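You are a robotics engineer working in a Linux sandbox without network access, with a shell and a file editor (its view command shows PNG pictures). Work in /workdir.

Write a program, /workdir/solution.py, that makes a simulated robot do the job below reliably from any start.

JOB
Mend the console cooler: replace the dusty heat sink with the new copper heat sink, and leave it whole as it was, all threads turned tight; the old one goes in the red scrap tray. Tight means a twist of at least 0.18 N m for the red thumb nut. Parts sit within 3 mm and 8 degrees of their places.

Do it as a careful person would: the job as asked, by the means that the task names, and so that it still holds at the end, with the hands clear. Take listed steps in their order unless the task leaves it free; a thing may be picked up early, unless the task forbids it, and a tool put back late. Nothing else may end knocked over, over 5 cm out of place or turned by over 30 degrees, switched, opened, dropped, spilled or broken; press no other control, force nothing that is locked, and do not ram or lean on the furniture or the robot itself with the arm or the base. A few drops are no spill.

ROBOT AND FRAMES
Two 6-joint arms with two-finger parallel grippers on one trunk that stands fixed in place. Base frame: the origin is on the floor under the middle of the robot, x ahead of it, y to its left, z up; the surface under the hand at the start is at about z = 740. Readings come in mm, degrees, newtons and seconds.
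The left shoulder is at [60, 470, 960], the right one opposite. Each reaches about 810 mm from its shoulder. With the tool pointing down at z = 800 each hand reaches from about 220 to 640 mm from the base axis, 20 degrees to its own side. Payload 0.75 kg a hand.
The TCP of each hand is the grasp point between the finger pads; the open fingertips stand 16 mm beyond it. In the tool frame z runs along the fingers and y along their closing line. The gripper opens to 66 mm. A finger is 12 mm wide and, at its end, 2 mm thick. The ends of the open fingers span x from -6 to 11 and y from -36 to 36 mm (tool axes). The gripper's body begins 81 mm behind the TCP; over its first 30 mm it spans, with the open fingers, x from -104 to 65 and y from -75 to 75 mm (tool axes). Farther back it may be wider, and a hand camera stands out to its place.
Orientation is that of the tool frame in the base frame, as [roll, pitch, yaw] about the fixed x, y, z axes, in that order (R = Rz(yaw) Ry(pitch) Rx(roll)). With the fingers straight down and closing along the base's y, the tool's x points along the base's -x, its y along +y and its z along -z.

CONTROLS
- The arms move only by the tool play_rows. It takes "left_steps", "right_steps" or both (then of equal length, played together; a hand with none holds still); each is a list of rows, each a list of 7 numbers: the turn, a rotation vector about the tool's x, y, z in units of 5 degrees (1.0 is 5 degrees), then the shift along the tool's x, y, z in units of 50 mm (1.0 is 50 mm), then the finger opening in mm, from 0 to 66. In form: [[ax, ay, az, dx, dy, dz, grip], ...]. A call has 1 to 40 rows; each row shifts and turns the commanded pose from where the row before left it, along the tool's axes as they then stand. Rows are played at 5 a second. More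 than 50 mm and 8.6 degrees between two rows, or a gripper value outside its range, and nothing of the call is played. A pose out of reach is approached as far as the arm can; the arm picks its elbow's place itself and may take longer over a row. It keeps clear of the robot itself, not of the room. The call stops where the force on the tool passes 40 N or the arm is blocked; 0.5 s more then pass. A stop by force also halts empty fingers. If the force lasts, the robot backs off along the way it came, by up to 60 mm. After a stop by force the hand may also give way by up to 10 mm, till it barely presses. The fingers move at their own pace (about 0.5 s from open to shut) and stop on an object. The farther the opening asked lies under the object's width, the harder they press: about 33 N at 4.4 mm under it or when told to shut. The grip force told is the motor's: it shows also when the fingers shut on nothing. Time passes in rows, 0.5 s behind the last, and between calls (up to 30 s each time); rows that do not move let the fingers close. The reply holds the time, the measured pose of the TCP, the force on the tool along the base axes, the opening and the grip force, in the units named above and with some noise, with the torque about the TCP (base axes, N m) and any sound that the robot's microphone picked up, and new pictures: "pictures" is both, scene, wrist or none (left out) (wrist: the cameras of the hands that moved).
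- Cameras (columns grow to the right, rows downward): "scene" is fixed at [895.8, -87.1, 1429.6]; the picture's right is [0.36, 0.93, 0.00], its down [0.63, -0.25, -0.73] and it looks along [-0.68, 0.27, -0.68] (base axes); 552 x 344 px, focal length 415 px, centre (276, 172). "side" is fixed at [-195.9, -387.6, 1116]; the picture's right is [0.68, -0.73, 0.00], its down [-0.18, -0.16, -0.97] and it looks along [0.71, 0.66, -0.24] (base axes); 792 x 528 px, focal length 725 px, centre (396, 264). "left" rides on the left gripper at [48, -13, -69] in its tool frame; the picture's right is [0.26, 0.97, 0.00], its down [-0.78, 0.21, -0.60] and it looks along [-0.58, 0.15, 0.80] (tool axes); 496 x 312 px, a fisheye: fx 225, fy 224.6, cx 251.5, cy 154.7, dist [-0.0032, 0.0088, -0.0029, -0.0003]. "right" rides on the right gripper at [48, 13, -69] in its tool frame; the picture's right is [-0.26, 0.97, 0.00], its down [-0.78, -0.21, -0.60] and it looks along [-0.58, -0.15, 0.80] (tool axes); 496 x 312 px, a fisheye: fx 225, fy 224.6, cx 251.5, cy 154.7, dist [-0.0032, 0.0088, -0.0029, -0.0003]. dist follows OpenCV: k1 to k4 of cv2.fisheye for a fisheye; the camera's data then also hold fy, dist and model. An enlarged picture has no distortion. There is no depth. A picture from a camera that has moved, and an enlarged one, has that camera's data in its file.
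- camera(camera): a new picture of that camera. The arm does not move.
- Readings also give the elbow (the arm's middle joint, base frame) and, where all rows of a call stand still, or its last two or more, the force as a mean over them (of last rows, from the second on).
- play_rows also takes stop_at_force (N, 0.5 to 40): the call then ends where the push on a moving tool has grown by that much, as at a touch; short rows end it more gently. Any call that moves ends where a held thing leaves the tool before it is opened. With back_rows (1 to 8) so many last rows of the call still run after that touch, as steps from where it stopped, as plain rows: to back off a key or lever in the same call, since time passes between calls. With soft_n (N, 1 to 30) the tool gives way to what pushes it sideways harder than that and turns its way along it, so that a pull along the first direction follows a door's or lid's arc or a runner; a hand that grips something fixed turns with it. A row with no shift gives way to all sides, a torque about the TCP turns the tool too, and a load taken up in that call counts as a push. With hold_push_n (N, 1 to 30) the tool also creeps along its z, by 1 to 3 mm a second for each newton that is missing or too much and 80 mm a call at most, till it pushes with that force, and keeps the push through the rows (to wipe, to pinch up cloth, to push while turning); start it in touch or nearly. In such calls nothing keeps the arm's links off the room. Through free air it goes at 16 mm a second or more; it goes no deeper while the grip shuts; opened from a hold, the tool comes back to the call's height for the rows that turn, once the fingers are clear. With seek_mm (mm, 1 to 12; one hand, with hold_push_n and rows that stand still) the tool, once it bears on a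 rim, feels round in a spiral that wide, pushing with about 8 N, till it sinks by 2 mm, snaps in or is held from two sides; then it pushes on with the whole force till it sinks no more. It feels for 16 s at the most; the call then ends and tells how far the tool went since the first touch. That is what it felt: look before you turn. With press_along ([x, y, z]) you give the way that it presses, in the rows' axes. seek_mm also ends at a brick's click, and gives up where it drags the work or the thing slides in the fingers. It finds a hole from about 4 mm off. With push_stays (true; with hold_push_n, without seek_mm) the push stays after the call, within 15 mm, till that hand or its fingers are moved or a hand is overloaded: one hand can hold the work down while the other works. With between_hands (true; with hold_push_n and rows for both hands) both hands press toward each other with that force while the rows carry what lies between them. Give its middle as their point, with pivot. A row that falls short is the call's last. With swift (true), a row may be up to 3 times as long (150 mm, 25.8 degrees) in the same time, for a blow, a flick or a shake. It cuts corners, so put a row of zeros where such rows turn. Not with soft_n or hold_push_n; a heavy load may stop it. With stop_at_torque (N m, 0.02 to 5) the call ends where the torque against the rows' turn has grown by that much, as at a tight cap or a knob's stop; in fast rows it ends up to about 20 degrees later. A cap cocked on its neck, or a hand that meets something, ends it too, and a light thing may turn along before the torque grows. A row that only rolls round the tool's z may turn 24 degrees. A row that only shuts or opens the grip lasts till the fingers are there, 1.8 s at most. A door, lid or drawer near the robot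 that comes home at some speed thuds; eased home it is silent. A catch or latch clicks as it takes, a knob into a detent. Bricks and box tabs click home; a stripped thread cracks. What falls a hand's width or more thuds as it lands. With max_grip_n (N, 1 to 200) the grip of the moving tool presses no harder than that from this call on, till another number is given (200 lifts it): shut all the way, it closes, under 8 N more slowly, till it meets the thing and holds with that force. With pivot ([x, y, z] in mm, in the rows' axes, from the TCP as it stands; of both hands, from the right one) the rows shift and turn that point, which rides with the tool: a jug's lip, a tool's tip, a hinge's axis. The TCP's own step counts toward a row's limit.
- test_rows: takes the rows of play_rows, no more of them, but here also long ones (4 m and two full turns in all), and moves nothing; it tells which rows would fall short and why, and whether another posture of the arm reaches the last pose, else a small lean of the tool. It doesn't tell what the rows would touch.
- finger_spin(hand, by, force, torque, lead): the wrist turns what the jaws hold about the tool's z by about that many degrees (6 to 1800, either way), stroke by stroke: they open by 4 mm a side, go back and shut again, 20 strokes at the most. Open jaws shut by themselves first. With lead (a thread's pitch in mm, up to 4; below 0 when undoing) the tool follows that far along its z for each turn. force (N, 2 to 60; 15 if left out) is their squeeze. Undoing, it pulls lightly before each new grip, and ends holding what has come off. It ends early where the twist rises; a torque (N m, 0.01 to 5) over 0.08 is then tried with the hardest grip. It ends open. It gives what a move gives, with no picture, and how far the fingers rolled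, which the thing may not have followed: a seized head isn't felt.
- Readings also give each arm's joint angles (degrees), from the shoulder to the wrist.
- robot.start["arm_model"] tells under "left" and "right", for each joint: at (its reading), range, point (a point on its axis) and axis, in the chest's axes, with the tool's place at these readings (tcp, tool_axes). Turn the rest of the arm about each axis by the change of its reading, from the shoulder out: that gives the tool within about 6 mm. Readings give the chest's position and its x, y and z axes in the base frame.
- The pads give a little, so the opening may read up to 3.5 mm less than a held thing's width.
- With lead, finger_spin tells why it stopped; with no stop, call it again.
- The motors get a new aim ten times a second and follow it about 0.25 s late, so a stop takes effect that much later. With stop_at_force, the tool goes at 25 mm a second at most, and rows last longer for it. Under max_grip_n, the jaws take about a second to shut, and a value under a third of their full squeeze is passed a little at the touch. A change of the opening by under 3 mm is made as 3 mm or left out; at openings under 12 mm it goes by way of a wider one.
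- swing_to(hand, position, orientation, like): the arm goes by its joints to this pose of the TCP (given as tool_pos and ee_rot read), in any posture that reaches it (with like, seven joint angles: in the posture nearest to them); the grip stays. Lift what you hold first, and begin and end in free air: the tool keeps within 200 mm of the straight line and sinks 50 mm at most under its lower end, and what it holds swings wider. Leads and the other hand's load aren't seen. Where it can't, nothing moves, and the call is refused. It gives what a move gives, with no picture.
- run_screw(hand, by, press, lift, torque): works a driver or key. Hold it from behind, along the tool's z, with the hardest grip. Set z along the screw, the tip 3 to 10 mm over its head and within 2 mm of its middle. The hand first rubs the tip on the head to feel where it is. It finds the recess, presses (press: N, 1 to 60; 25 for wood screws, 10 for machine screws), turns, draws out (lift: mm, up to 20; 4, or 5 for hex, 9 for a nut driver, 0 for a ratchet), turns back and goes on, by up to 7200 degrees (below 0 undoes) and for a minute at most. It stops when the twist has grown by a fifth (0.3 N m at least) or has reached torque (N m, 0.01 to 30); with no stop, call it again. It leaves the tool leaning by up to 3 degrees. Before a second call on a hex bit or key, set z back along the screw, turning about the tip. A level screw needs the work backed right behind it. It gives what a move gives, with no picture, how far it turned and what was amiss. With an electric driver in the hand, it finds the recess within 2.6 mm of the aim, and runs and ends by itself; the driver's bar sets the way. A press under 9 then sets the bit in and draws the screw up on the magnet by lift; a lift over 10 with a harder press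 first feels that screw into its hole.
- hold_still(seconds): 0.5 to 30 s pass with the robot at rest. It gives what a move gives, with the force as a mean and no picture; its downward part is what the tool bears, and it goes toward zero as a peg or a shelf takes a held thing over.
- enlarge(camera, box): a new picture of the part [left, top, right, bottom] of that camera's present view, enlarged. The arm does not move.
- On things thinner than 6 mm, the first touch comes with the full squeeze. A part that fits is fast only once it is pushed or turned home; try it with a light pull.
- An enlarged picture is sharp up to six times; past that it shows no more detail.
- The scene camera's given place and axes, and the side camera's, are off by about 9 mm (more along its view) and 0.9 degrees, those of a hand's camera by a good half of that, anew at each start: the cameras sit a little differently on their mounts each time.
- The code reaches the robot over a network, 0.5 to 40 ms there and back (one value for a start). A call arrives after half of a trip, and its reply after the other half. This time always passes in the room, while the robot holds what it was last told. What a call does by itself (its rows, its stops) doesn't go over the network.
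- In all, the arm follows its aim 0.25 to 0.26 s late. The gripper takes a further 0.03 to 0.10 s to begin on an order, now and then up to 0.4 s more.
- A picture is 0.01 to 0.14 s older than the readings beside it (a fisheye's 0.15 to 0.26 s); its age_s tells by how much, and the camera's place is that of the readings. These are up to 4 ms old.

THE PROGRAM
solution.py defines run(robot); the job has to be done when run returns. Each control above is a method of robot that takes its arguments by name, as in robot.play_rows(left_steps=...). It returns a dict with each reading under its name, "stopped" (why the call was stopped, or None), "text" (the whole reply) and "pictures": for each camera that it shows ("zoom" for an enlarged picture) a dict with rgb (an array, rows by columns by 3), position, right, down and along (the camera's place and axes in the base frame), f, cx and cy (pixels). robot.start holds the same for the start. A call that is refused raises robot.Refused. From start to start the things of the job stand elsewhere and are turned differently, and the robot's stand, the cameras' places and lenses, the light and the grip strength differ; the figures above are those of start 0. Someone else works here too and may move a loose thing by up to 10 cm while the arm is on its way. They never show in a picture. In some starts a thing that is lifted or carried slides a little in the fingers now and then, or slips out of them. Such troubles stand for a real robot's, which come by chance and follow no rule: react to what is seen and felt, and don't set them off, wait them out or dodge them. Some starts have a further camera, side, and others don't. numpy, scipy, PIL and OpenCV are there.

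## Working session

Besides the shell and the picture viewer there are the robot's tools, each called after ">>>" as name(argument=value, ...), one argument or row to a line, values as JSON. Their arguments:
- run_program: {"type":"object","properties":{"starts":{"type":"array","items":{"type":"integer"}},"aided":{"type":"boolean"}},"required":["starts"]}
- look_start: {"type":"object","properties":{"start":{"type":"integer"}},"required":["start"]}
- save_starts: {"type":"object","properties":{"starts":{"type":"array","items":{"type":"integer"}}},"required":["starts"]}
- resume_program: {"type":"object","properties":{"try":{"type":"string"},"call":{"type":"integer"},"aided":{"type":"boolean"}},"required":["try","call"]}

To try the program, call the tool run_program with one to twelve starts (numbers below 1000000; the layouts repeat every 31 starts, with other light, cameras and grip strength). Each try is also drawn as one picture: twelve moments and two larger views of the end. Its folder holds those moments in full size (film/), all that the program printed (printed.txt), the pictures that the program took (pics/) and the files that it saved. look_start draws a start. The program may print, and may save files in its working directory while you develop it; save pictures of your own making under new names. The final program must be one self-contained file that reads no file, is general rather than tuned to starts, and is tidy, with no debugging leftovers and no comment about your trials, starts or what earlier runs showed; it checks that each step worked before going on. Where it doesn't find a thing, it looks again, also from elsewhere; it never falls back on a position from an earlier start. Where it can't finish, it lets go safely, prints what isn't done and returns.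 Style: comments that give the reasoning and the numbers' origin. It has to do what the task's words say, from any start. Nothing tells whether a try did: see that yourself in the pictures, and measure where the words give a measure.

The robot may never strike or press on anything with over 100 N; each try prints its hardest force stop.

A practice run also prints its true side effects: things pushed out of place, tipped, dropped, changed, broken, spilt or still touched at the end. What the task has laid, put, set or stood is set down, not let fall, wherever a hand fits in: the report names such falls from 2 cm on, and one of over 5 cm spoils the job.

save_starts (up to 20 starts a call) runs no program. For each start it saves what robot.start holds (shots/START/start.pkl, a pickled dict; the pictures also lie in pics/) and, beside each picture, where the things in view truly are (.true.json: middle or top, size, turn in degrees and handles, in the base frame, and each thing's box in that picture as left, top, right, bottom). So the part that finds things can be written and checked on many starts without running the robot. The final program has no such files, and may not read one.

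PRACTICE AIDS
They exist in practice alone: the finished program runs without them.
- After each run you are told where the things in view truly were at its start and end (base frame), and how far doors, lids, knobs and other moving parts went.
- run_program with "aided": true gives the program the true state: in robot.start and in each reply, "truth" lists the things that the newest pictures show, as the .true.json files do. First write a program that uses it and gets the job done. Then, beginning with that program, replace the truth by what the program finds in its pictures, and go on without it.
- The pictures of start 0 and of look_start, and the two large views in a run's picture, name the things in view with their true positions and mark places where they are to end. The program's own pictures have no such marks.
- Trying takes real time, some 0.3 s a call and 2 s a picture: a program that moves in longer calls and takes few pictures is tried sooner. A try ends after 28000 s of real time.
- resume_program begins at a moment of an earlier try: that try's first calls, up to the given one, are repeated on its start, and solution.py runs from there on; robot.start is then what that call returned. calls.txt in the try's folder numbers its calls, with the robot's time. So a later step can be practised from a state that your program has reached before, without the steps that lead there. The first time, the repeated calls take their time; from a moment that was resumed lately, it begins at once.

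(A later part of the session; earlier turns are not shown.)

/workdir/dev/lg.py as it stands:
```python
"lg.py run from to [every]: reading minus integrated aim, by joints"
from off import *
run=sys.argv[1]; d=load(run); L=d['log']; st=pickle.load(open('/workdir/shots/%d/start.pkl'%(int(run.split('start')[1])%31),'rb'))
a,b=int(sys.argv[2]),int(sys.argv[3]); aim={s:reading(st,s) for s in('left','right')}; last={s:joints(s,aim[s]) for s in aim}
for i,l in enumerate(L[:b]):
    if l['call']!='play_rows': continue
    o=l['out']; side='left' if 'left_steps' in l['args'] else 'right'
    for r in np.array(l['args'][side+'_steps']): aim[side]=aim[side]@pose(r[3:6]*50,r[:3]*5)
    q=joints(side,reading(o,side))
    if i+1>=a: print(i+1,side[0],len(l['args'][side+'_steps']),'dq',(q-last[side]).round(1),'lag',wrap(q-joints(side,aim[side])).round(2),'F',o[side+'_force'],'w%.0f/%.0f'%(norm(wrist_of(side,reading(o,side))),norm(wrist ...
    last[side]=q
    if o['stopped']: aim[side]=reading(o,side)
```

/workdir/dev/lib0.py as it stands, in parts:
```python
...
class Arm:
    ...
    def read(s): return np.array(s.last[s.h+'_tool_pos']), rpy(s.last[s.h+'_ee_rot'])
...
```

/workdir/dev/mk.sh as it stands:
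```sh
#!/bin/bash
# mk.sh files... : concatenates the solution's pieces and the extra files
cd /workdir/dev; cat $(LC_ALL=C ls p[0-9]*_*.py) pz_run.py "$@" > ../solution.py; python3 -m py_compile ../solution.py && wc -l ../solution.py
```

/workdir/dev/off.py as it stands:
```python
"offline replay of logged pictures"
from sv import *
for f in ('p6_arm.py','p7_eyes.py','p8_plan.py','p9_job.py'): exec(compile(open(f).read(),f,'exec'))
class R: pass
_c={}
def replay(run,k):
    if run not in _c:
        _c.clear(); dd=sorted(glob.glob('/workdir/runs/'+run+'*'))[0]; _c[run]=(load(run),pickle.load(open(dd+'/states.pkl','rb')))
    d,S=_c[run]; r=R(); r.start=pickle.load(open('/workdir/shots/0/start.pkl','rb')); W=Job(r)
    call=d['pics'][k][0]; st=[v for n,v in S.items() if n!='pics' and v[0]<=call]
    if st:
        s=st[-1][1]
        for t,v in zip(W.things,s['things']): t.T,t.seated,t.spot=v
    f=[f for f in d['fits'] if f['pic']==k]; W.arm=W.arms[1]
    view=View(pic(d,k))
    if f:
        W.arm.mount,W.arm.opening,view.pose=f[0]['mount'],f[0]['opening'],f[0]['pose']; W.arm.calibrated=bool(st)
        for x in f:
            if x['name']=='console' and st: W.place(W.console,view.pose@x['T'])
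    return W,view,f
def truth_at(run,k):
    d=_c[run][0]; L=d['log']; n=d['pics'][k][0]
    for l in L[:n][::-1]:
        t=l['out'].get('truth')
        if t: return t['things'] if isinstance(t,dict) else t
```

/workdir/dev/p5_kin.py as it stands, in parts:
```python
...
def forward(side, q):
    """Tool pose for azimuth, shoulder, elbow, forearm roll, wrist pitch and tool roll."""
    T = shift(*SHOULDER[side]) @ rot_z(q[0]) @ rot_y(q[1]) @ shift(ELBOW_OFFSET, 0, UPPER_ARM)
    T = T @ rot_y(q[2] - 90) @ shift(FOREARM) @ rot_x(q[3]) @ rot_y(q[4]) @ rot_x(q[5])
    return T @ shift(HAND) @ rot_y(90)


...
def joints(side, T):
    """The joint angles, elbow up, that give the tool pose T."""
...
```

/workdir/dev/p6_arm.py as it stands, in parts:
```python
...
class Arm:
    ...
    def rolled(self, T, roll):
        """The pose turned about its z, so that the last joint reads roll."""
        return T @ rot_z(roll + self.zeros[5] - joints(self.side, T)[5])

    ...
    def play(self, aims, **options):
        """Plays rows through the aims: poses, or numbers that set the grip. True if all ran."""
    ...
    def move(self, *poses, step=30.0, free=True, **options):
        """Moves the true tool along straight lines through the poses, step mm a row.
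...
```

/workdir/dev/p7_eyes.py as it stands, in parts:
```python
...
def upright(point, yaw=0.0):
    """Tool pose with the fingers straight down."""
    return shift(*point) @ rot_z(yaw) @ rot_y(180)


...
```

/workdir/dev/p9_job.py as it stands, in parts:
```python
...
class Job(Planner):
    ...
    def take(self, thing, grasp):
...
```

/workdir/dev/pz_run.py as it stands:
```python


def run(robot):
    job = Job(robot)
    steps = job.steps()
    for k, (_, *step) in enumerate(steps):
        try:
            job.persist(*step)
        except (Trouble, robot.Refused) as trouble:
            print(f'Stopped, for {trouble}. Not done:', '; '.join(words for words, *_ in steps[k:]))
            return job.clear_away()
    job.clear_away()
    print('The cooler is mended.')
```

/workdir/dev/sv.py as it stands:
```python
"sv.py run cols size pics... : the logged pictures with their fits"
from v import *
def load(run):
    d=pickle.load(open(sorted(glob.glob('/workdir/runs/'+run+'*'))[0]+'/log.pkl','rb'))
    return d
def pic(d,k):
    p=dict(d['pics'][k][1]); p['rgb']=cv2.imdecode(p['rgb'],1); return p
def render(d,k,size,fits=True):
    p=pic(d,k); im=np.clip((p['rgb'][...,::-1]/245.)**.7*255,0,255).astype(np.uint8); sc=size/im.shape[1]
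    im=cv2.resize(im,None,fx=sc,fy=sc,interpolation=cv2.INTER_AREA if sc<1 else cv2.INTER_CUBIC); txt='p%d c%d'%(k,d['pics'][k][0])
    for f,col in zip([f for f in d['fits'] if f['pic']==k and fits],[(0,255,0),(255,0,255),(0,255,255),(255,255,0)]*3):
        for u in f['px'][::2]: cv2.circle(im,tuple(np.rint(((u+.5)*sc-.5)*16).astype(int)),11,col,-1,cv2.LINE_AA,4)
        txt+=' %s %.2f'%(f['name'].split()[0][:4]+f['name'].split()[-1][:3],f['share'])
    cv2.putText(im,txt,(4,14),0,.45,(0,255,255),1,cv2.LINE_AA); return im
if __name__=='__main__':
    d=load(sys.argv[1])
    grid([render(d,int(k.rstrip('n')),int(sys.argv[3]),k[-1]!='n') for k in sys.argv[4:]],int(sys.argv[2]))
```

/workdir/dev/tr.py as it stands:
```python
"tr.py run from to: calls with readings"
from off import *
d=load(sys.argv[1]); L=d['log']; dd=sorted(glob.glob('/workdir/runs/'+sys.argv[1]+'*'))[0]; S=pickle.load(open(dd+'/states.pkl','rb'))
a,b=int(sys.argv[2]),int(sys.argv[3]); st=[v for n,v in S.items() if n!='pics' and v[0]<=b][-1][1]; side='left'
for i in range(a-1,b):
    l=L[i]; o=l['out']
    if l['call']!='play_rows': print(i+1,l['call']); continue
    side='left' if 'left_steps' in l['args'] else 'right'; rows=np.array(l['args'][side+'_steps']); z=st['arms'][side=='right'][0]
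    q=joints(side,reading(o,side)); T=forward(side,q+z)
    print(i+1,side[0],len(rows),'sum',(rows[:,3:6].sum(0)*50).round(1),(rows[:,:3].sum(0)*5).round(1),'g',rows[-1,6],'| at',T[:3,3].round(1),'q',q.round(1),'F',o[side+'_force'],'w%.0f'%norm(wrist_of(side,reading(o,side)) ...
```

```bash
cd /workdir/dev; grep -E "STEP put|plan dusty|RECOVER|held.*dusty|fit.*(tray|dusty)|calib|grip 5" ../runs/036_start30/log.txt | cut -c1-150 | tail -24; echo; grep -E "STEP put|plan dusty|RECOVER|held.*dusty|fit.*(tray|dusty)|calib|grip 53" ../runs/036_start32/log.txt | cut -c1-150 | sed -n '3,20p'; echo; grep -h RECOVER ../runs/036_start{31,32,8,25,6}/log.txt | grep -v "thumb nut |" | cut -c1-330
```

```text
  26    44 calibrated right [-1.    0.34 -0.73  2.76 -0.15 -1.33] [ 50.41   8.62 -68.97] console [ 414.17 -120.2   752.  ] -113.9
  34    57   fit p11 scrap tray 0.88 162 moved [ 2.8 -1.2 -1.1 -0.1  0.  -1.3]
 278   423   grip 53.2 18.6 [-0.2, -0.8, 0.3] [ 415.2 -119.5  823.7]
 299   451 STEP put the dusty heat sink in the tray
 299   451   plan dusty heat sink right lean 30 [481.  74. 752.] -141 False
 308   464   grip 53.5 18.1 [-3.4, -2.3, 0.0] [ 412.2 -127.4  809.9]
 315   474   held p43 dusty heat sink 0.77 945 moved [-5.4 -0.   1.3 -0.   7.5 -0.2]
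 315   474 RECOVER the dusty heat sink cannot be set down as planned | console 405 -120 801 y-114 t0; copper 354 -320 768 y79 t0; collar 293 -480 750 
 317   478 RECOVER there is no place for the dusty heat sink | console 405 -120 801 y-114 t0; copper 354 -320 768 y79 t0; collar 293 -480 750 y159 t0;
 319   481 RECOVER there is no place for the dusty heat sink | console 405 -120 801 y-114 t0; copper 354 -320 768 y79 t0; collar 293 -480 750 y159 t0;
 321   484 RECOVER there is no place for the dusty heat sink | console 405 -120 801 y-114 t0; copper 354 -320 768 y79 t0; collar 293 -480 750 y159 t0;
 321   484 RECOVER there is no place for the dusty heat sink | console 405 -120 801 y-114 t0; copper 354 -320 768 y79 t0; collar 293 -480 750 y159 t0;
 321   484 RECOVER there is no place for the dusty heat sink | console 405 -120 801 y-114 t0; copper 354 -320 768 y79 t0; collar 293 -480 750 y159 t0;
 321   484 RECOVER there is no place for the dusty heat sink | console 405 -120 801 y-114 t0; copper 354 -320 768 y79 t0; collar 293 -480 750 y159 t0;
 321   484 RECOVER there is no place for the dusty heat sink | console 405 -120 801 y-114 t0; copper 354 -320 768 y79 t0; collar 293 -480 750 y159 t0;
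 321   484 RECOVER there is no place for the dusty heat sink | console 405 -120 801 y-114 t0; copper 354 -320 768 y79 t0; collar 293 -480 750 y159 t0;

  91   165 RECOVER the fingers slid off the first thumb nut | console 407 -111 801 y-135 t0; copper 290 -320 768 y-74 t0; collar 411 -115 813 y-135 t0
 294   465   grip 53.2 18.0 [-3.6, -2.8, 0.1] [ 413.9 -113.3  821.6]
 316   494 STEP put the dusty heat sink in the tray
 316   494   plan dusty heat sink right lean 30 [574.  -3. 755.] -138 True
 327   509   grip 53.5 18.1 [-1.7, 0.7, -0.3] [ 408.8 -117.7  810.4]
 334   519   held p46 dusty heat sink 0.81 944 moved [-4.9  0.1  0.1  0.4  7.9  0.3]
 336   520   fit p47 scrap tray 0.93 50 moved [ 2.  -0.4 -0.9  0.3 -0.1 -0.1]
 336   520 RECOVER the dusty heat sink cannot be set down as planned | console 407 -111 801 y-135 t0; copper 290 -320 768 y-74 t0; collar 264 -478 750
 338   524   plan dusty heat sink right lean 22 [ 258. -209.  752.] -48 False
 341   530   held p48 dusty heat sink 0.77 943 moved [-0.  -0.  -0.1  0.   0.1  0. ]
 353   545   plan dusty heat sink right lean 33 [576.  -2. 754.] -138 True
 356   548   fit p49 dusty heat sink 0.88 926 moved [ 0.8 -0.2 -0.6 -1.3 -0.3  0.2]
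 359   552   fit p50 dusty heat sink 0.84 966 moved [-0.5  0.1  0.   0.   0.2 -0.2]
 366   560   grip 53.5 18.5 [-2.5, -1.8, -0.5] [ 268.5 -209.4  790.1]
 373   570   held p51 dusty heat sink 0.73 938 moved [ 0.4 -0.1 -3.8 -0.2 -1.8 -0.1]
 375   572   fit p52 scrap tray 0.95 36 moved [-0.2  0.4 -0.1  0.1 -0.   0. ]
 389   586   fit p53 scrap tray 0.91 87 moved [ 0.6 -2.1 -0.2 -0.1 -0.2  0. ]
 391   588   fit p54 dusty heat sink 0.87 953 moved [ 0.3  0.4 -0.2 -0.2 -0.3 -0.1]

 472   699 RECOVER the clamp bar is not where it was | console 369 101 801 y-86 t0; copper 374 101 787 y94 t0; collar 375 101 813 y-86 t0; fan 375 101 822 y-86 t0; bar 615 328 744 y88 t0; nut 463 413 747 y71 t0; nut 305 425 747 y64 t0; dusty  417 305 772 y-31 t0; tray 417 305 766 y-91 t0
 474   703 RECOVER the left arm was stopped: None | console 369 101 801 y-86 t0; copper 374 101 787 y94 t0; collar 375 101 813 y-86 t0; fan 375 101 822 y-86 t0; bar 615 328 744 y88 t0; nut 463 413 747 y71 t0; nut 305 425 747 y64 t0; dusty  417 305 772 y-31 t0; tray 417 305 766 y-91 t0
 801  1136 RECOVER the console is not where it was | console 359 67 801 y-82 t0; copper 364 67 787 y97 t0; collar 365 67 813 y-83 t0; fan 365 67 822 y-82 t0; bar 364 68 834 y-83 t0; nut 357 115 846 y-79 t0; nut 370 20 846 y-4 t0; dusty  417 305 772 y-31 t0; tray 417 305 766 y-91 t0
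 336   520 RECOVER the dusty heat sink cannot be set down as planned | console 407 -111 801 y-135 t0; copper 290 -320 768 y-74 t0; collar 264 -478 750 y-107 t0; fan 320 -386 747 y-63 t0; bar 413 -283 744 y-137 t0; nut 317 -573 747 y-31 t0; nut 311 -256 759 y-119 t0; dusty  574 -6 821 y-137 t7; tray 572 -5 766 y-138 t0
 600   811 RECOVER the clamp bar is not where it was | console 407 -111 801 y-135 t0; copper 411 -115 787 y-135 t0; collar 411 -115 813 y-135 t0; fan 411 -114 822 y-135 t0; bar 411 -116 834 y-135 t0; nut 317 -573 747 y-31 t0; nut 311 -256 759 y-119 t0; dusty  576 -5 772 y-138 t0; tray 572 -5 766 y-138 t0
 312   497 RECOVER the right arm was stopped: None | console 371 -171 801 y-123 t0; copper 293 -453 768 y-117 t0; collar 279 -332 762 y-28 t0; fan 332 -548 747 y32 t0; bar 434 -377 744 y-133 t0; nut 526 -170 759 y96 t0; nut 499 -283 747 y106 t0; dusty  594 -37 825 y18 t1; tray 588 -36 766 y-132 t0
 420   625 RECOVER the right arm was stopped: None | console 371 -171 801 y-123 t0; copper 375 -174 787 y-123 t0; collar 376 -173 813 y-124 t0; fan 332 -548 747 y32 t0; bar 434 -377 744 y-133 t0; nut 526 -170 759 y96 t0; nut 499 -283 747 y106 t0; dusty  593 -36 772 y18 t0
 425   632 RECOVER the fan is not where it was | console 371 -171 801 y-123 t0; copper 375 -174 787 y-123 t0; collar 376 -173 813 y-124 t0; fan 382 -600 747 y29 t0; bar 434 -377 744 y-133 t0; nut 526 -170 759 y96 t0; nut 499 -283 747 y106 t0; dusty  593 -36 772 y18 t0
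 392   575 RECOVER the air collar is not where it was | console 351 -133 801 y-138 t0; copper 355 -137 787 y-138 t0; collar 245 -276 762 y-43 t0; fan 304 -514 747 y47 t0; bar 407 -332 744 y-133 t0; nut 540 -195 747 y111 t0; nut 214 -349 759 y-26 t0; dusty  543 -43 772 y17 t0; tray 540 -41 766 y-134 t0
 315   474 RECOVER the dusty heat sink did not land where the ground should be | console 354 -159 801 y-142 t0; copper 266 -387 768 y-118 t0; collar 426 -350 750 y-136 t0; fan 291 -498 747 y-136 t0; bar 514 -243 744 y-135 t0; nut 235 -280 759 y147 t0; nut 383 -502 747 y80 t0; dusty  577 -12 806 y59 t2; tray 574 -12 766 y-136 t0
```

```bash
cd /workdir/dev; python3 tr.py 036_start32 320 335 | cut -c1-170; python3 - <<'E'
exec(open('off.py').read())
d=load('036_start32'); L=d['log']
for i in range(322,336):
    t=L[i]['out'].get('truth') or []; t=t['things'] if isinstance(t,dict) else t
    print(i+1,[(x['centre'],x['tilt']) for x in t if 'dusty' in x['name']],end='; ')
E
python3 sv.py 036_start32 3 470 45 46 51
```

```text
320 enlarge
321 r 3 sum [4.  9.9 6.5] [-0.9 -0.2  0.3] g 66.0 | at [ 408.1 -116.3  822.1] q [ 46.   25.1 109.4  -3.   15.8   2.9] F [1.4, 2.4, 3.8] w397 66.1 
322 r 2 sum [ 3.2 -6.9  4.8] [ 0.4 -0.   0.8] g 66.0 | at [ 411.  -119.5  816.8] q [ 45.5  25.7 109.7  -2.7  14.8   2.4] F [1.7, 2.2, 4.1] w396 66.1 
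323 r 3 sum [1.9 6.2 2.9] [-0.3  0.  -0.6] g 66.0 | at [ 408.8 -117.3  812.7] q [ 45.9  26.2 110.   -3.4  13.7   3.4] F [1.2, 1.4, 2.4] w395 66.1 
324 r 2 sum [-7.6 -5.2 -0. ] [ 0.3 -0.5  0.5] g 66.0 | at [ 411.6 -116.7  812.6] q [ 45.7  26.6 109.2  -3.7  14.3   3.7] F [-5.9, -5.4, 2.1] w398 66.1 
325 r 1 sum [ 2.3  0.  -4.4] [ 0.  -0.4 -0. ] g 66.0 | at [ 411.  -118.3  810.9] q [ 45.6  26.6 109.6  -2.9  14.    2.8] F [4.1, 4.9, -0.8] w396 66.1 
326 r 1 sum [ 0.6  5.3 -0.2] [-0.3  0.  -0.5] g 66.0 | at [ 408.9 -117.8  810.3] q [ 45.7  26.6 109.8  -2.1  13.9   1.7] F [4.0, 5.3, -1.8] w395 66.1 
327 r 3 sum [-1.1 -3.2  2.5] [0.4 0.2 0.4] g 0.0 | at [ 408.8 -117.7  810.4] q [ 45.8  26.6 109.8  -2.4  14.    2.3] F [-1.7, 0.7, -0.3] w395 53.5 
328 r 2 sum [-9.5 -0.3 -6.9] [ 0.1 -0.8  0.3] g 0.0 | at [ 408.5 -118.   810.8] q [ 45.8  26.6 109.5  -2.3  14.8   2.3] F [-1.3, -1.0, -7.0] w397 53.5 
329 r 4 sum [10.3 -0.1 -1.7] [ 0.1  1.4 -0.3] g 0.0 | at [ 407.3 -118.6  811.9] q [ 45.9  26.3 109.5  -3.3  15.3   3.1] F [6.7, 7.8, -7.3] w396 53.8 
330 r 5 sum [-1.8 -1.8 -3.5] [0.  0.  0.5] g 0.0 | at [ 406.  -119.9  814.6] q [ 45.9  25.7 109.9  -3.2  15.7   3.2] F [6.5, 8.8, -7.8] w395 53.8 
331 r 5 sum [-17.5  -0.2 -11.8] [ 0.  -1.4  0. ] g 0.0 | at [ 409.8 -119.3  827.8] q [ 45.7  24.4 108.9  -3.2  17.9   3.6] F [-0.2, 0.2, -9.2] w399 53.5 
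332 r 16 sum [-166.8  -31.3   88. ] [1.2 1.5 1.8] g 0.0 | at [570.4 -10.8 843.1] q [42.2 61.3 34.7 -0.4 55.4 -0.5] F [-4.8, -4.8, 0.8] w593 53.5 
333 hold_still
334 enlarge
335 hold_still
323 [([411.0, -115.0, 787.0], 0)]; 324 [([411.0, -115.0, 787.0], 0)]; 325 [([411.0, -115.0, 787.0], 0)]; 326 [([411.0, -115.0, 787.0], 0)]; 327 [([411.0, -115.0, 787.0], 0)]; 328 [([411.0, -115.0, 787.0], 0)]; 329 [([410.0, -116.0, 789.0], 3)]; 330 [([409.0, -117.0, 791.0], 7)]; 331 [([413.0, -116.0, 805.0], 7)]; 332 [([573.0, -7.0, 821.0], 6)]; 333 [([574.0, -6.0, 821.0], 7)]; 334 [([574.0, -6.0, 821.0], 7)]; 335 [([574.0, -6.0, 821.0], 7)]; 336 [([574.0, -6.0, 821.0], 7)]; 
```

View /tmp/m.png

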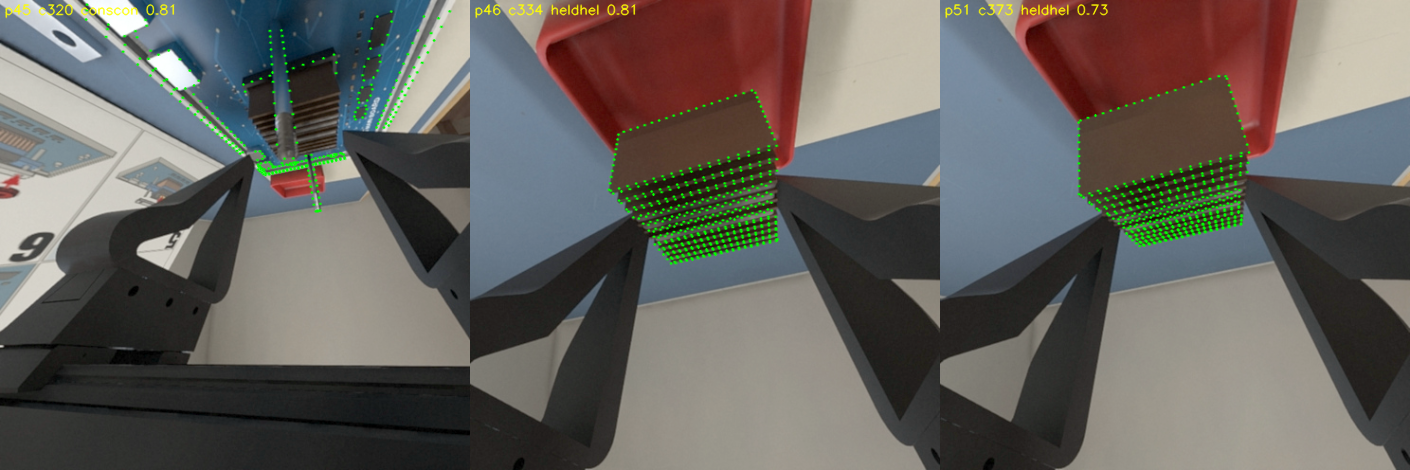

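```bash
cd /workdir/dev; python3 lg.py 036_start32 50 90 | cut -c1-130 | awk '{print}' | sed 's/  */ /g' | cut -c1-120
```

```text
51 r 13 dq [-14.6 51.2 -43.5 0.2 -7.4 58.4] lag [ 1.09 11.73 -1.8 -0.16 -9.84 0.91] F [1.5, 2.0, 2.9] w548/544 
54 r 3 dq [-0.1 0.8 0.5 0.1 -1. -0.7] lag [ 1.07 12.36 -3.27 -0.19 -8.81 0.77] F [-0.2, 0.5, 3.4] w547/539 
55 r 3 dq [-0.1 0.3 1.2 0.3 -1.8 0.2] lag [ 1.01 12.65 -3.63 -0.07 -8.96 0.24] F [0.9, 2.2, 3.7] w544/536 
56 r 2 dq [ 0. -0. 0.8 -0. -0.7 0.5] lag [ 0.65 12.6 -3.58 -0.09 -9. 0.66] F [1.6, 2.1, 3.2] w542/534 
57 r 1 dq [-0. 0.3 0. -0. -0.3 -0.2] lag [ 0.62 12.68 -3.73 -0.11 -8.89 1.11] F [-0.7, -0.6, 3.2] w542/533 
58 r 3 dq [ 0. 0.1 -0.1 0.1 0.1 -0.1] lag [ 0.86 13.15 -2.79 0.14 -9.39 0.74] F [-6.0, -6.7, -0.1] w543/536 
59 r 15 dq [ 0.1 -0. -0.1 -0.2 0.2 -331.7] lag [ 0.92 13.14 -2.93 -0.04 -9.16 1.24] F [4.7, 4.7, 0.3] w543/536 
60 r 16 dq [ 0. 0. -0.2 -0.1 0.1 330.7] lag [ 0.93 13.17 -3.08 -0.09 -9.08 -0.03] F [-1.6, -0.4, 0.3] w543/536 
63 r 3 dq [ 0. 0. -0.1 -0. 0.2 0.2] lag [ 0.87 13.01 -2.74 0.03 -9.33 0.9 ] F [-6.4, -5.6, -0.8] w543/537 
64 r 14 dq [ -0. -0.1 0.1 -0. 0.1 -330.8] lag [ 0.86 12.88 -2.68 0.02 -9.28 1.33] F [-3.8, -2.8, 0.1] w543/537 
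65 r 16 dq [ 0. 0.1 -0.4 -0. 0.2 331.2] lag [ 0.86 12.97 -3.13 -0.01 -9.1 0.54] F [-0.2, -0.2, 0.9] w544/537 
68 r 1 dq [-0.1 -0. 0.6 0.2 -0.4 0.3] lag [ 1. 13.58 -2.86 -0.16 -9.32 0.52] F [9.6, 9.4, -1.3] w543/536 
69 r 3 dq [ 0.1 0. 0.1 -0.2 0. 0.1] lag [ 0.9 13.04 -2.52 -0.11 -9.45 0.93] F [-7.0, -6.6, 0.3] w543/537 
70 r 14 dq [ 0. 0. -0.3 0.1 0.3 -331.5] lag [ 0.92 13.07 -2.77 -0.05 -9.18 1.4 ] F [-3.8, -2.9, -2.7] w543/537 
71 r 16 dq [ 0. 0. -0.3 -0.1 0.1 331. ] lag [ 0.93 13.1 -3.07 -0.19 -9.1 0.45] F [0.4, 1.0, 0.7] w544/537 
74 r 1 dq [-0.1 0.1 -0.1 0.2 0. 0.3] lag [ 1.07 13.69 -3.18 -0.21 -9.12 0.43] F [6.6, 8.3, 0.6] w544/537 
75 r 1 dq [-0. -0.1 0.4 -0. -0.3 -0. ] lag [ 1.09 13.68 -2.94 -0.25 -9.32 0.35] F [9.5, 10.0, -1.6] w543/536 
76 r 3 dq [ 0. 0.1 -0.2 -0. 0.3 0. ] lag [ 0.9 13.16 -2.93 -0.06 -9.11 0.75] F [3.0, 3.0, 2.7] w544/537 
77 r 14 dq [ 0. 0. -0.2 -0. 0.2 -331.1] lag [ 0.95 13.18 -3.1 -0.1 -8.92 1.59] F [-1.4, -1.3, 2.1] w544/537 
78 r 16 dq [ -0. -0. 0.1 0.1 -0.3 330.7] lag [ 0.91 13.14 -2.97 -0.01 -9.25 0.33] F [2.7, 2.3, -0.5] w544/537 
81 r 3 dq [ 0. -0. -0.1 -0.1 0.3 0.5] lag [ 0.89 13.02 -2.75 -0.16 -9.17 0.87] F [1.3, 3.1, 0.0] w544/537 
82 r 14 dq [ -0. -0. -0.1 0. 0.1 -331.2] lag [ 0.88 13. -2.84 -0.13 -9.09 1.58] F [-2.6, -1.0, 1.5] w544/537 
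83 r 16 dq [ -0. -0. 0. -0.1 -0.3 331.1] lag [ 0.88 13. -2.8 -0.19 -9.41 0.69] F [-2.3, -2.4, -0.4] w544/537 
86 r 1 dq [-0.2 -0. 0.3 0.3 0.2 0.2] lag [ 1.01 13.71 -2.63 -0.15 -9.56 1.09] F [10.9, 10.8, -0.9] w543/537 
87 r 1 dq [ 0. -0. -0.2 -0.2 -0.4 -0.1] lag [ 0.59 13.48 -1.15 0.09 -9.84 1.16] F [1.9, 1.5, -3.7] w544/541 
88 r 1 dq [ 0.1 -0.1 0.3 0. 0.4 -0.1] lag [ 0.64 13.68 -2.34 -0.24 -10.15 0.98] F [11.0, 11.5, -2.5] w543/537 
89 r 1 dq [ 0. -0.1 -1. -0. 0. 0.6] lag [ 0.71 13.3 -1.74 -0.31 -9.6 0.89] F [-1.2, -2.1, -3.8] w545/541 
90 r 3 dq [ 0.1 -0. -0. 0.1 -0. -0.1] lag [ 0.9 12.85 -2.38 0.05 -9.74 0.79] F [4.6, 5.9, 1.0] w545/540 
```

```bash
cd /workdir/dev; cat > e10.py <<'E'

def run(robot):
    np.set_printoptions(precision=2, suppress=True, linewidth=250)
    arm=Arm(robot,'right'); side='right'
    def sync(T):
        r=robot.swing_to(hand=side,position=T[:3,3].tolist(),orientation=Rotation.from_matrix(T[:3,:3]).as_euler('xyz',degrees=True).tolist(),like=arm.reply[side+'_joint angles'])
        arm.take(r); arm.aim=T.copy()
    sync(arm.aim); arm.move(arm.rolled(upright((400,-130,930)),0)); sync(arm.aim); q0=joints(side,arm.aim)
    for j in (1,2):
        for name,seq in (('ramp',np.r_[np.arange(1,13),np.arange(11,-13,-1),np.arange(-11,1)]*.25),('jump',[3,2,1,1.2,3,2.8,1.5,1.5,1.5,2.5,2.5,2.5,0])):
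            out=[]
            for a in seq:
                q=q0.copy(); q[j]+=a; arm.play([forward(side,q)]); out.append('%g:%.2f'%(a,arm.read_q[j]-q0[j]))
            print(j,name,*out)
E
./mk.sh e10.py
```

```text
1822 ../solution.py
```

>>> run_program(
  starts=[32,9],
  aided=true,
)

```text
start 32: the program ran to its end; ended at 92 s after 125 calls; force stops 0; side effects: none; picture: runs/039_start32/film.png
truly, at the start (base frame, mm): open games console middle [392.0, -117.0, 801.0], turned -140.0 degrees; copper heat sink middle [290.0, -320.0, 768.0], turned -74.0 degrees; blue air collar middle [396.0, -121.0, 813.0], turned -140.0 degrees; processor fan middle [396.0, -121.0, 822.0], turned -140.0 degrees; clamp bar middle [396.0, -121.0, 834.0], turned -140.0 degrees; red thumb nut middle [432.0, -90.0, 846.0], turned -140.0 degrees; red thumb nut middle [359.0, -152.0, 846.0], turned -140.0 degrees; dusty heat sink middle [396.0, -121.0, 787.0], turned -140.0 degrees; scrap tray top [571.0, -6.0, 756.0], turned -138.0 degrees; beige job board middle [354.0, -130.0, 746.0], turned -138.0 degrees; console cooler leaflet middle [527.0, -369.0, 873.0], turned -130.0 degrees; red scrap tray middle [571.0, -6.0, 766.0], turned -138.0 degrees
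truly, at the end (base frame, mm): open games console middle [392.0, -117.0, 801.0], turned -140.0 degrees; copper heat sink middle [290.0, -320.0, 768.0], turned -74.0 degrees; blue air collar middle [396.0, -121.0, 813.0], turned -140.0 degrees; processor fan middle [396.0, -121.0, 822.0], turned -140.0 degrees; clamp bar middle [396.0, -121.0, 834.0], turned -140.0 degrees; red thumb nut middle [432.0, -90.0, 846.0], turned -140.0 degrees; red thumb nut middle [359.0, -152.0, 846.0], turned -140.0 degrees; dusty heat sink middle [396.0, -121.0, 787.0], turned -140.0 degrees; scrap tray top [571.0, -6.0, 756.0], turned -138.0 degrees; beige job board middle [354.0, -130.0, 746.0], turned -138.0 degrees; red scrap tray middle [571.0, -6.0, 766.0], turned -138.0 degrees; console cooler leaflet middle [527.0, -369.0, 873.0], turned -130.0 degrees
1 ramp 0.25:0.68 0.5:0.69 0.75:0.76 1:1.43 1.25:1.46 1.5:1.79 1.75:2.22 2:2.48 2.25:2.50 2.5:2.65 2.75:2.92 3:3.50 2.75:3.52 2.5:3.56 2.25:3.55 2:3.49 1.75:3.50 1.5:3.51 1.25:3.10 1:2.93 0.75:2.85 0.5:2.43 0.25:2.36 0:2.12 -0.25:1.78 -0.5:1.69 -0.75:1.21 -1:1.20 -1.25:0.81 -1.5:0.30 -1.75:0.18 -2:0.01 -2.25:-0.52 -2.5:-0.59 -2.75:-0.89 -3:-1.27 -2.75:-1.36 -2.5:-1.36 -2.25:-1.42 -2:-1.42 -1.75:-1.39 -1.5:-1.39 -1.25:-1.04 -1:-0.82 -0.75:-0.59 -0.5:-0.27 -0.25:0.07 0:0.17
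1 jump 3:3.08 2:3.17 1:3.14 1.2:2.76 3:3.43 2.8:3.62 1.5:3.62 1.5:3.56 1.5:3.56 2.5:3.56 2.5:3.56 2.5:3.49 0:2.06
2 ramp 0.25:0.17 0.5:0.71 0.75:1.24 1:1.22 1.25:1.27 1.5:1.38 1.75:2.15 2:2.13 2.25:2.28 2.5:2.48 2.75:2.94 3:3.19 2.75:3.29 2.5:3.23 2.25:2.88 2:2.68 1.75:2.38 1.5:2.37 1.25:1.90 1:1.61 0.75:1.63 0.5:1.45 0.25:0.92 0:0.61 -0.25:0.61 -0.5:0.16 -0.75:-0.25 -1:-0.85 -1.25:-0.88 -1.5:-1.01 -1.75:-1.50 -2:-1.54 -2.25:-1.86 -2.5:-1.90 -2.75:-2.48 -3:-2.49 -2.75:-2.45 -2.5:-2.45 -2.25:-2.00 -2:-1.81 -1.75:-1.30 -1.5:-1.25 -1.25:-1.19 -1:-1.14 -0.75:-0.43 -0.5:0.14 -0.25:0.16 0:0.24
2 jump 3:3.31 2:3.08 1:2.05 1.2:2.04 3:2.94 2.8:2.97 1.5:2.17 1.5:2.16 1.5:2.12 2.5:2.66 2.5:2.75 2.5:2.77 0:0.55

start 9: the program ran to its end; ended at 93 s after 125 calls; force stops 0; side effects: none; picture: runs/039_start9/film.png
truly, at the start (base frame, mm): open games console middle [376.0, 65.0, 801.0], turned -82.0 degrees; copper heat sink middle [484.0, -102.0, 768.0], turned -66.0 degrees; blue air collar middle [381.0, 66.0, 813.0], turned -82.0 degrees; processor fan middle [381.0, 66.0, 822.0], turned -82.0 degrees; clamp bar middle [381.0, 66.0, 834.0], turned -82.0 degrees; red thumb nut middle [374.0, 113.0, 846.0], turned -82.0 degrees; red thumb nut middle [388.0, 18.0, 846.0], turned -82.0 degrees; dusty heat sink middle [381.0, 66.0, 787.0], turned -82.0 degrees; scrap tray top [411.0, 257.0, 756.0], turned -85.0 degrees; beige job board middle [379.0, 8.0, 746.0], turned -85.0 degrees; red scrap tray middle [411.0, 257.0, 766.0], turned -85.0 degrees; console cooler leaflet middle [670.0, 2.0, 873.0], turned -85.0 degrees
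truly, at the end (base frame, mm): open games console middle [376.0, 65.0, 801.0], turned -82.0 degrees; copper heat sink middle [484.0, -102.0, 768.0], turned -66.0 degrees; blue air collar middle [381.0, 66.0, 813.0], turned -82.0 degrees; processor fan middle [381.0, 66.0, 822.0], turned -82.0 degrees; clamp bar middle [381.0, 66.0, 834.0], turned -82.0 degrees; red thumb nut middle [374.0, 113.0, 846.0], turned -82.0 degrees; red thumb nut middle [388.0, 18.0, 846.0], turned -82.0 degrees; dusty heat sink middle [381.0, 66.0, 787.0], turned -82.0 degrees; scrap tray top [411.0, 257.0, 756.0], turned -85.0 degrees; beige job board middle [379.0, 8.0, 746.0], turned -85.0 degrees; red scrap tray middle [411.0, 257.0, 766.0], turned -85.0 degrees; console cooler leaflet middle [670.0, 2.0, 873.0], turned -85.0 degrees
1 ramp 0.25:2.15 0.5:2.15 0.75:2.14 1:2.12 1.25:2.15 1.5:2.06 1.75:2.06 2:2.16 2.25:2.83 2.5:2.84 2.75:3.11 3:3.36 2.75:3.34 2.5:3.39 2.25:3.37 2:3.33 1.75:3.34 1.5:3.34 1.25:3.24 1:3.11 0.75:2.67 0.5:2.65 0.25:2.27 0:1.91 -0.25:1.85 -0.5:1.43 -0.75:1.46 -1:1.11 -1.25:0.80 -1.5:0.62 -1.75:0.20 -2:0.08 -2.25:-0.24 -2.5:-0.47 -2.75:-0.81 -3:-1.07 -2.75:-1.21 -2.5:-1.25 -2.25:-1.25 -2:-1.24 -1.75:-1.22 -1.5:-1.16 -1.25:-1.03 -1:-0.77 -0.75:-0.50 -0.5:-0.29 -0.25:0.07 0:0.45
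1 jump 3:3.24 2:3.28 1:2.97 1.2:2.93 3:3.20 2.8:3.22 1.5:3.20 1.5:3.20 1.5:3.19 2.5:3.16 2.5:3.17 2.5:3.17 0:1.99
2 ramp 0.25:0.46 0.5:0.75 0.75:0.87 1:0.98 1.25:1.11 1.5:1.36 1.75:1.91 2:2.02 2.25:2.22 2.5:2.51 2.75:2.96 3:2.98 2.75:2.89 2.5:2.92 2.25:2.69 2:2.68 1.75:2.45 1.5:2.41 1.25:2.01 1:1.39 0.75:1.16 0.5:0.86 0.25:0.99 0:0.48 -0.25:0.35 -0.5:0.06 -0.75:-0.27 -1:-0.64 -1.25:-0.90 -1.5:-1.00 -1.75:-1.27 -2:-1.57 -2.25:-1.76 -2.5:-2.16 -2.75:-2.37 -3:-2.49 -2.75:-2.47 -2.5:-2.46 -2.25:-2.41 -2:-1.71 -1.75:-1.52 -1.5:-1.29 -1.25:-1.04 -1:-0.71 -0.75:-0.59 -0.5:-0.57 -0.25:-0.26 0:0.35
2 jump 3:2.87 2:2.77 1:1.84 1.2:1.82 3:2.81 2.8:3.13 1.5:2.26 1.5:2.16 1.5:2.19 2.5:2.36 2.5:2.58 2.5:2.64 0:0.76
```

```bash
cd /workdir/dev; for s in 3 7 10 12; do grep -h "job board" ../runs/036_start$s/log.txt | cut -c1-170; done; grep -h "job board" ../runs/03[56]_start{1,2,5,11,18,19,25,30,6,8}/log.txt | grep fit | cut -c1-100 | awk '{printf "%s ",$7}'; echo; grep -H "fit p.* console" ../runs/03[56]*/log.txt | awk '$7<0.78 && $2>30' | cut -c9-120 | sed 's/\/log.txt//' | grep -v start4: | head -40; python3 - <<'E'
import json,glob,numpy as np
for s in range(31):
    t=json.load(open(sorted(glob.glob(f'/workdir/shots/{s}/pics/*scene.true.json'))[0])); t=t['things'] if isinstance(t,dict) else t
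    g=lambda n:[x for x in t if n in x['name']][0]
    try: b,c=g('job board'),g('games console')
    except: continue
    a=np.radians(b['yaw']); d=np.array(c['centre'][:2])-b['centre'][:2]
    print((int(d@[np.cos(a),np.sin(a)]),int(d@[-np.sin(a),np.cos(a)]),int(c['yaw']-b['yaw'])),end=' ')
E
```

```text
  29    49   cand p9 job board [('0.28', 648, -439), ('0.27', 429, -190), ('0.25', 480, -550)]
  29    49   fit p9 job board 0.69 137 moved [ 6.1  4.4  1.  -2.8 -0.5  3.3]
  29    48   cand p9 job board [('0.33', 594, -337), ('0.32', 714, -475), ('0.29', 351, -154)]
  29    48   fit p9 job board 0.82 116 moved [-0.5 -0.6 -0.6  0.4 -0.3  1. ]
  29    49   cand p9 job board [('0.33', 566, -354), ('0.27', 695, -483), ('0.25', 407, -477)]
  29    49   fit p9 job board 0.82 117 moved [-1.5 -3.  -1.2  1.8 -0.4  1. ]
  30    50   cand p9 job board [('0.36', 685, 163), ('0.32', 352, 31), ('0.26', 673, -13)]
  30    50   fit p9 job board 0.77 148 moved [-3.6  3.3  2.3 -2.3 -0.3  2.5]
0.61 0.95 0.40 0.55 0.91 0.89 0.89 0.61 0.95 0.79 0.88 0.89 0.86 
035_start18: 145   228   fit p28 console 0.77 689 moved [-0.  -0.4  0.2 -0.1  0.   0. ]
035_start18: 211   336   fit p40 console 0.75 687 moved [ 0.1  0.2 -0.4 -0.  -0.1 -0. ]
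035_start18: 411   606   fit p64 console 0.71 351 moved [ 0.3  1.8  0.4  0.2  0.  -0.4]
035_start2: 378   567   fit p58 console 0.77 567 moved [-1.1  0.8  0.8 -0.2 -0.1 -0. ]
035_start2: 931  1277   fit p118 console 0.76 682 moved [ 0.  -0.7 -0.1  0.2  0.   0. ]
035_start25:  54    96   fit p19 console 0.65 426 moved [-0.5 -1.1 -0.2  0.3 -0.  -0.1]
035_start25:  66   112   fit p20 console 0.60 383 moved [-1.   1.4  0.1 -0.1  0.  -0.7]
035_start25: 124   172   fit p40 console 0.62 550 moved [-2.1  0.7  0.6  0.2  0.1 -0.3]
035_start25: 152   200   fit p46 console 0.48 489 moved [-7.3 -2.2 -3.6 -2.3  0.4 -0.3]
035_start30: 307   464   fit p44 console 0.74 586 moved [ 2.1  0.6 -0.2  0.  -0.3 -0.4]
036_start25: 372   554   fit p52 console 0.77 582 moved [-0.2  0.   0.1  0.   0.1 -0. ]
036_start25: 658   902   fit p86 console 0.71 639 moved [ 0.3 -0.6 -0.  -0.1  0.  -0.1]
036_start25: 767  1044   fit p99 console 0.75 674 moved [-0.1  0.3 -0.1  0.   0.1  0. ]
036_start30: 303   459   fit p42 console 0.75 641 moved [ 1.   0.7  0.3  0.  -0.4 -0. ]
036_start31: 364   569   fit p55 console 0.75 417 moved [ 1.2  0.2 -1.5  0.1  0.1  0.1]
036_start31: 801  1136   fit p99 console 0.23 528 moved [-3.3 -1.  -0.3 -0.2  0.1  2.4]
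036_start31: 801  1136   fit p99 console 0.35 612 moved [-23.   -9.    0.8   0.2   0.4   6.3]
036_start31: 832  1192   fit p104 console 0.52 612 moved [0.4 5.2 0.1 0.  0.1 4.3]
036_start31: 847  1213   fit p105 console 0.63 574 moved [ 5.6 -3.7 -0.4  0.1  0.  -3.4]
036_start32:  97   177   fit p24 console 0.44 688 moved [-6.1  5.2  0.2  0.1 -0.3  4.8]
036_start32:  97   177   fit p24 console 0.73 641 moved [-14.8   4.5  -0.1   0.1  -0.    4.8]
036_start32: 441   640   fit p59 console 0.76 526 moved [-0.2 -0.2  0.1  0.1  0.  -0.1]
(-39, 12, 5) (-36, 15, -2) (7, -19, 5) (-30, -17, -6) (-36, -6, 11) (-66, -11, 0) (14, 6, -6) (-42, 7, 7) (1, -16, 8) (-57, 1, 3) (-50, 14, 4) (10, -12, -10) (-27, -16, 5) (-50, -5, -2) (-32, -7, -14) (-45, -6, 8) (-25, 15, -3) (-38, -9, 2) (0, -4, 5) (-39, -11, -7) (-44, 17, -2) (-26, 10, -3) (7, -10, 2) (23, -13, 8) (-7, -11, 2) (-48, -18, -4) (16, -22, 8) (16, -4, -5) (-5, -16, -8) (3, -11, -11) (3, 1, 12) 
```

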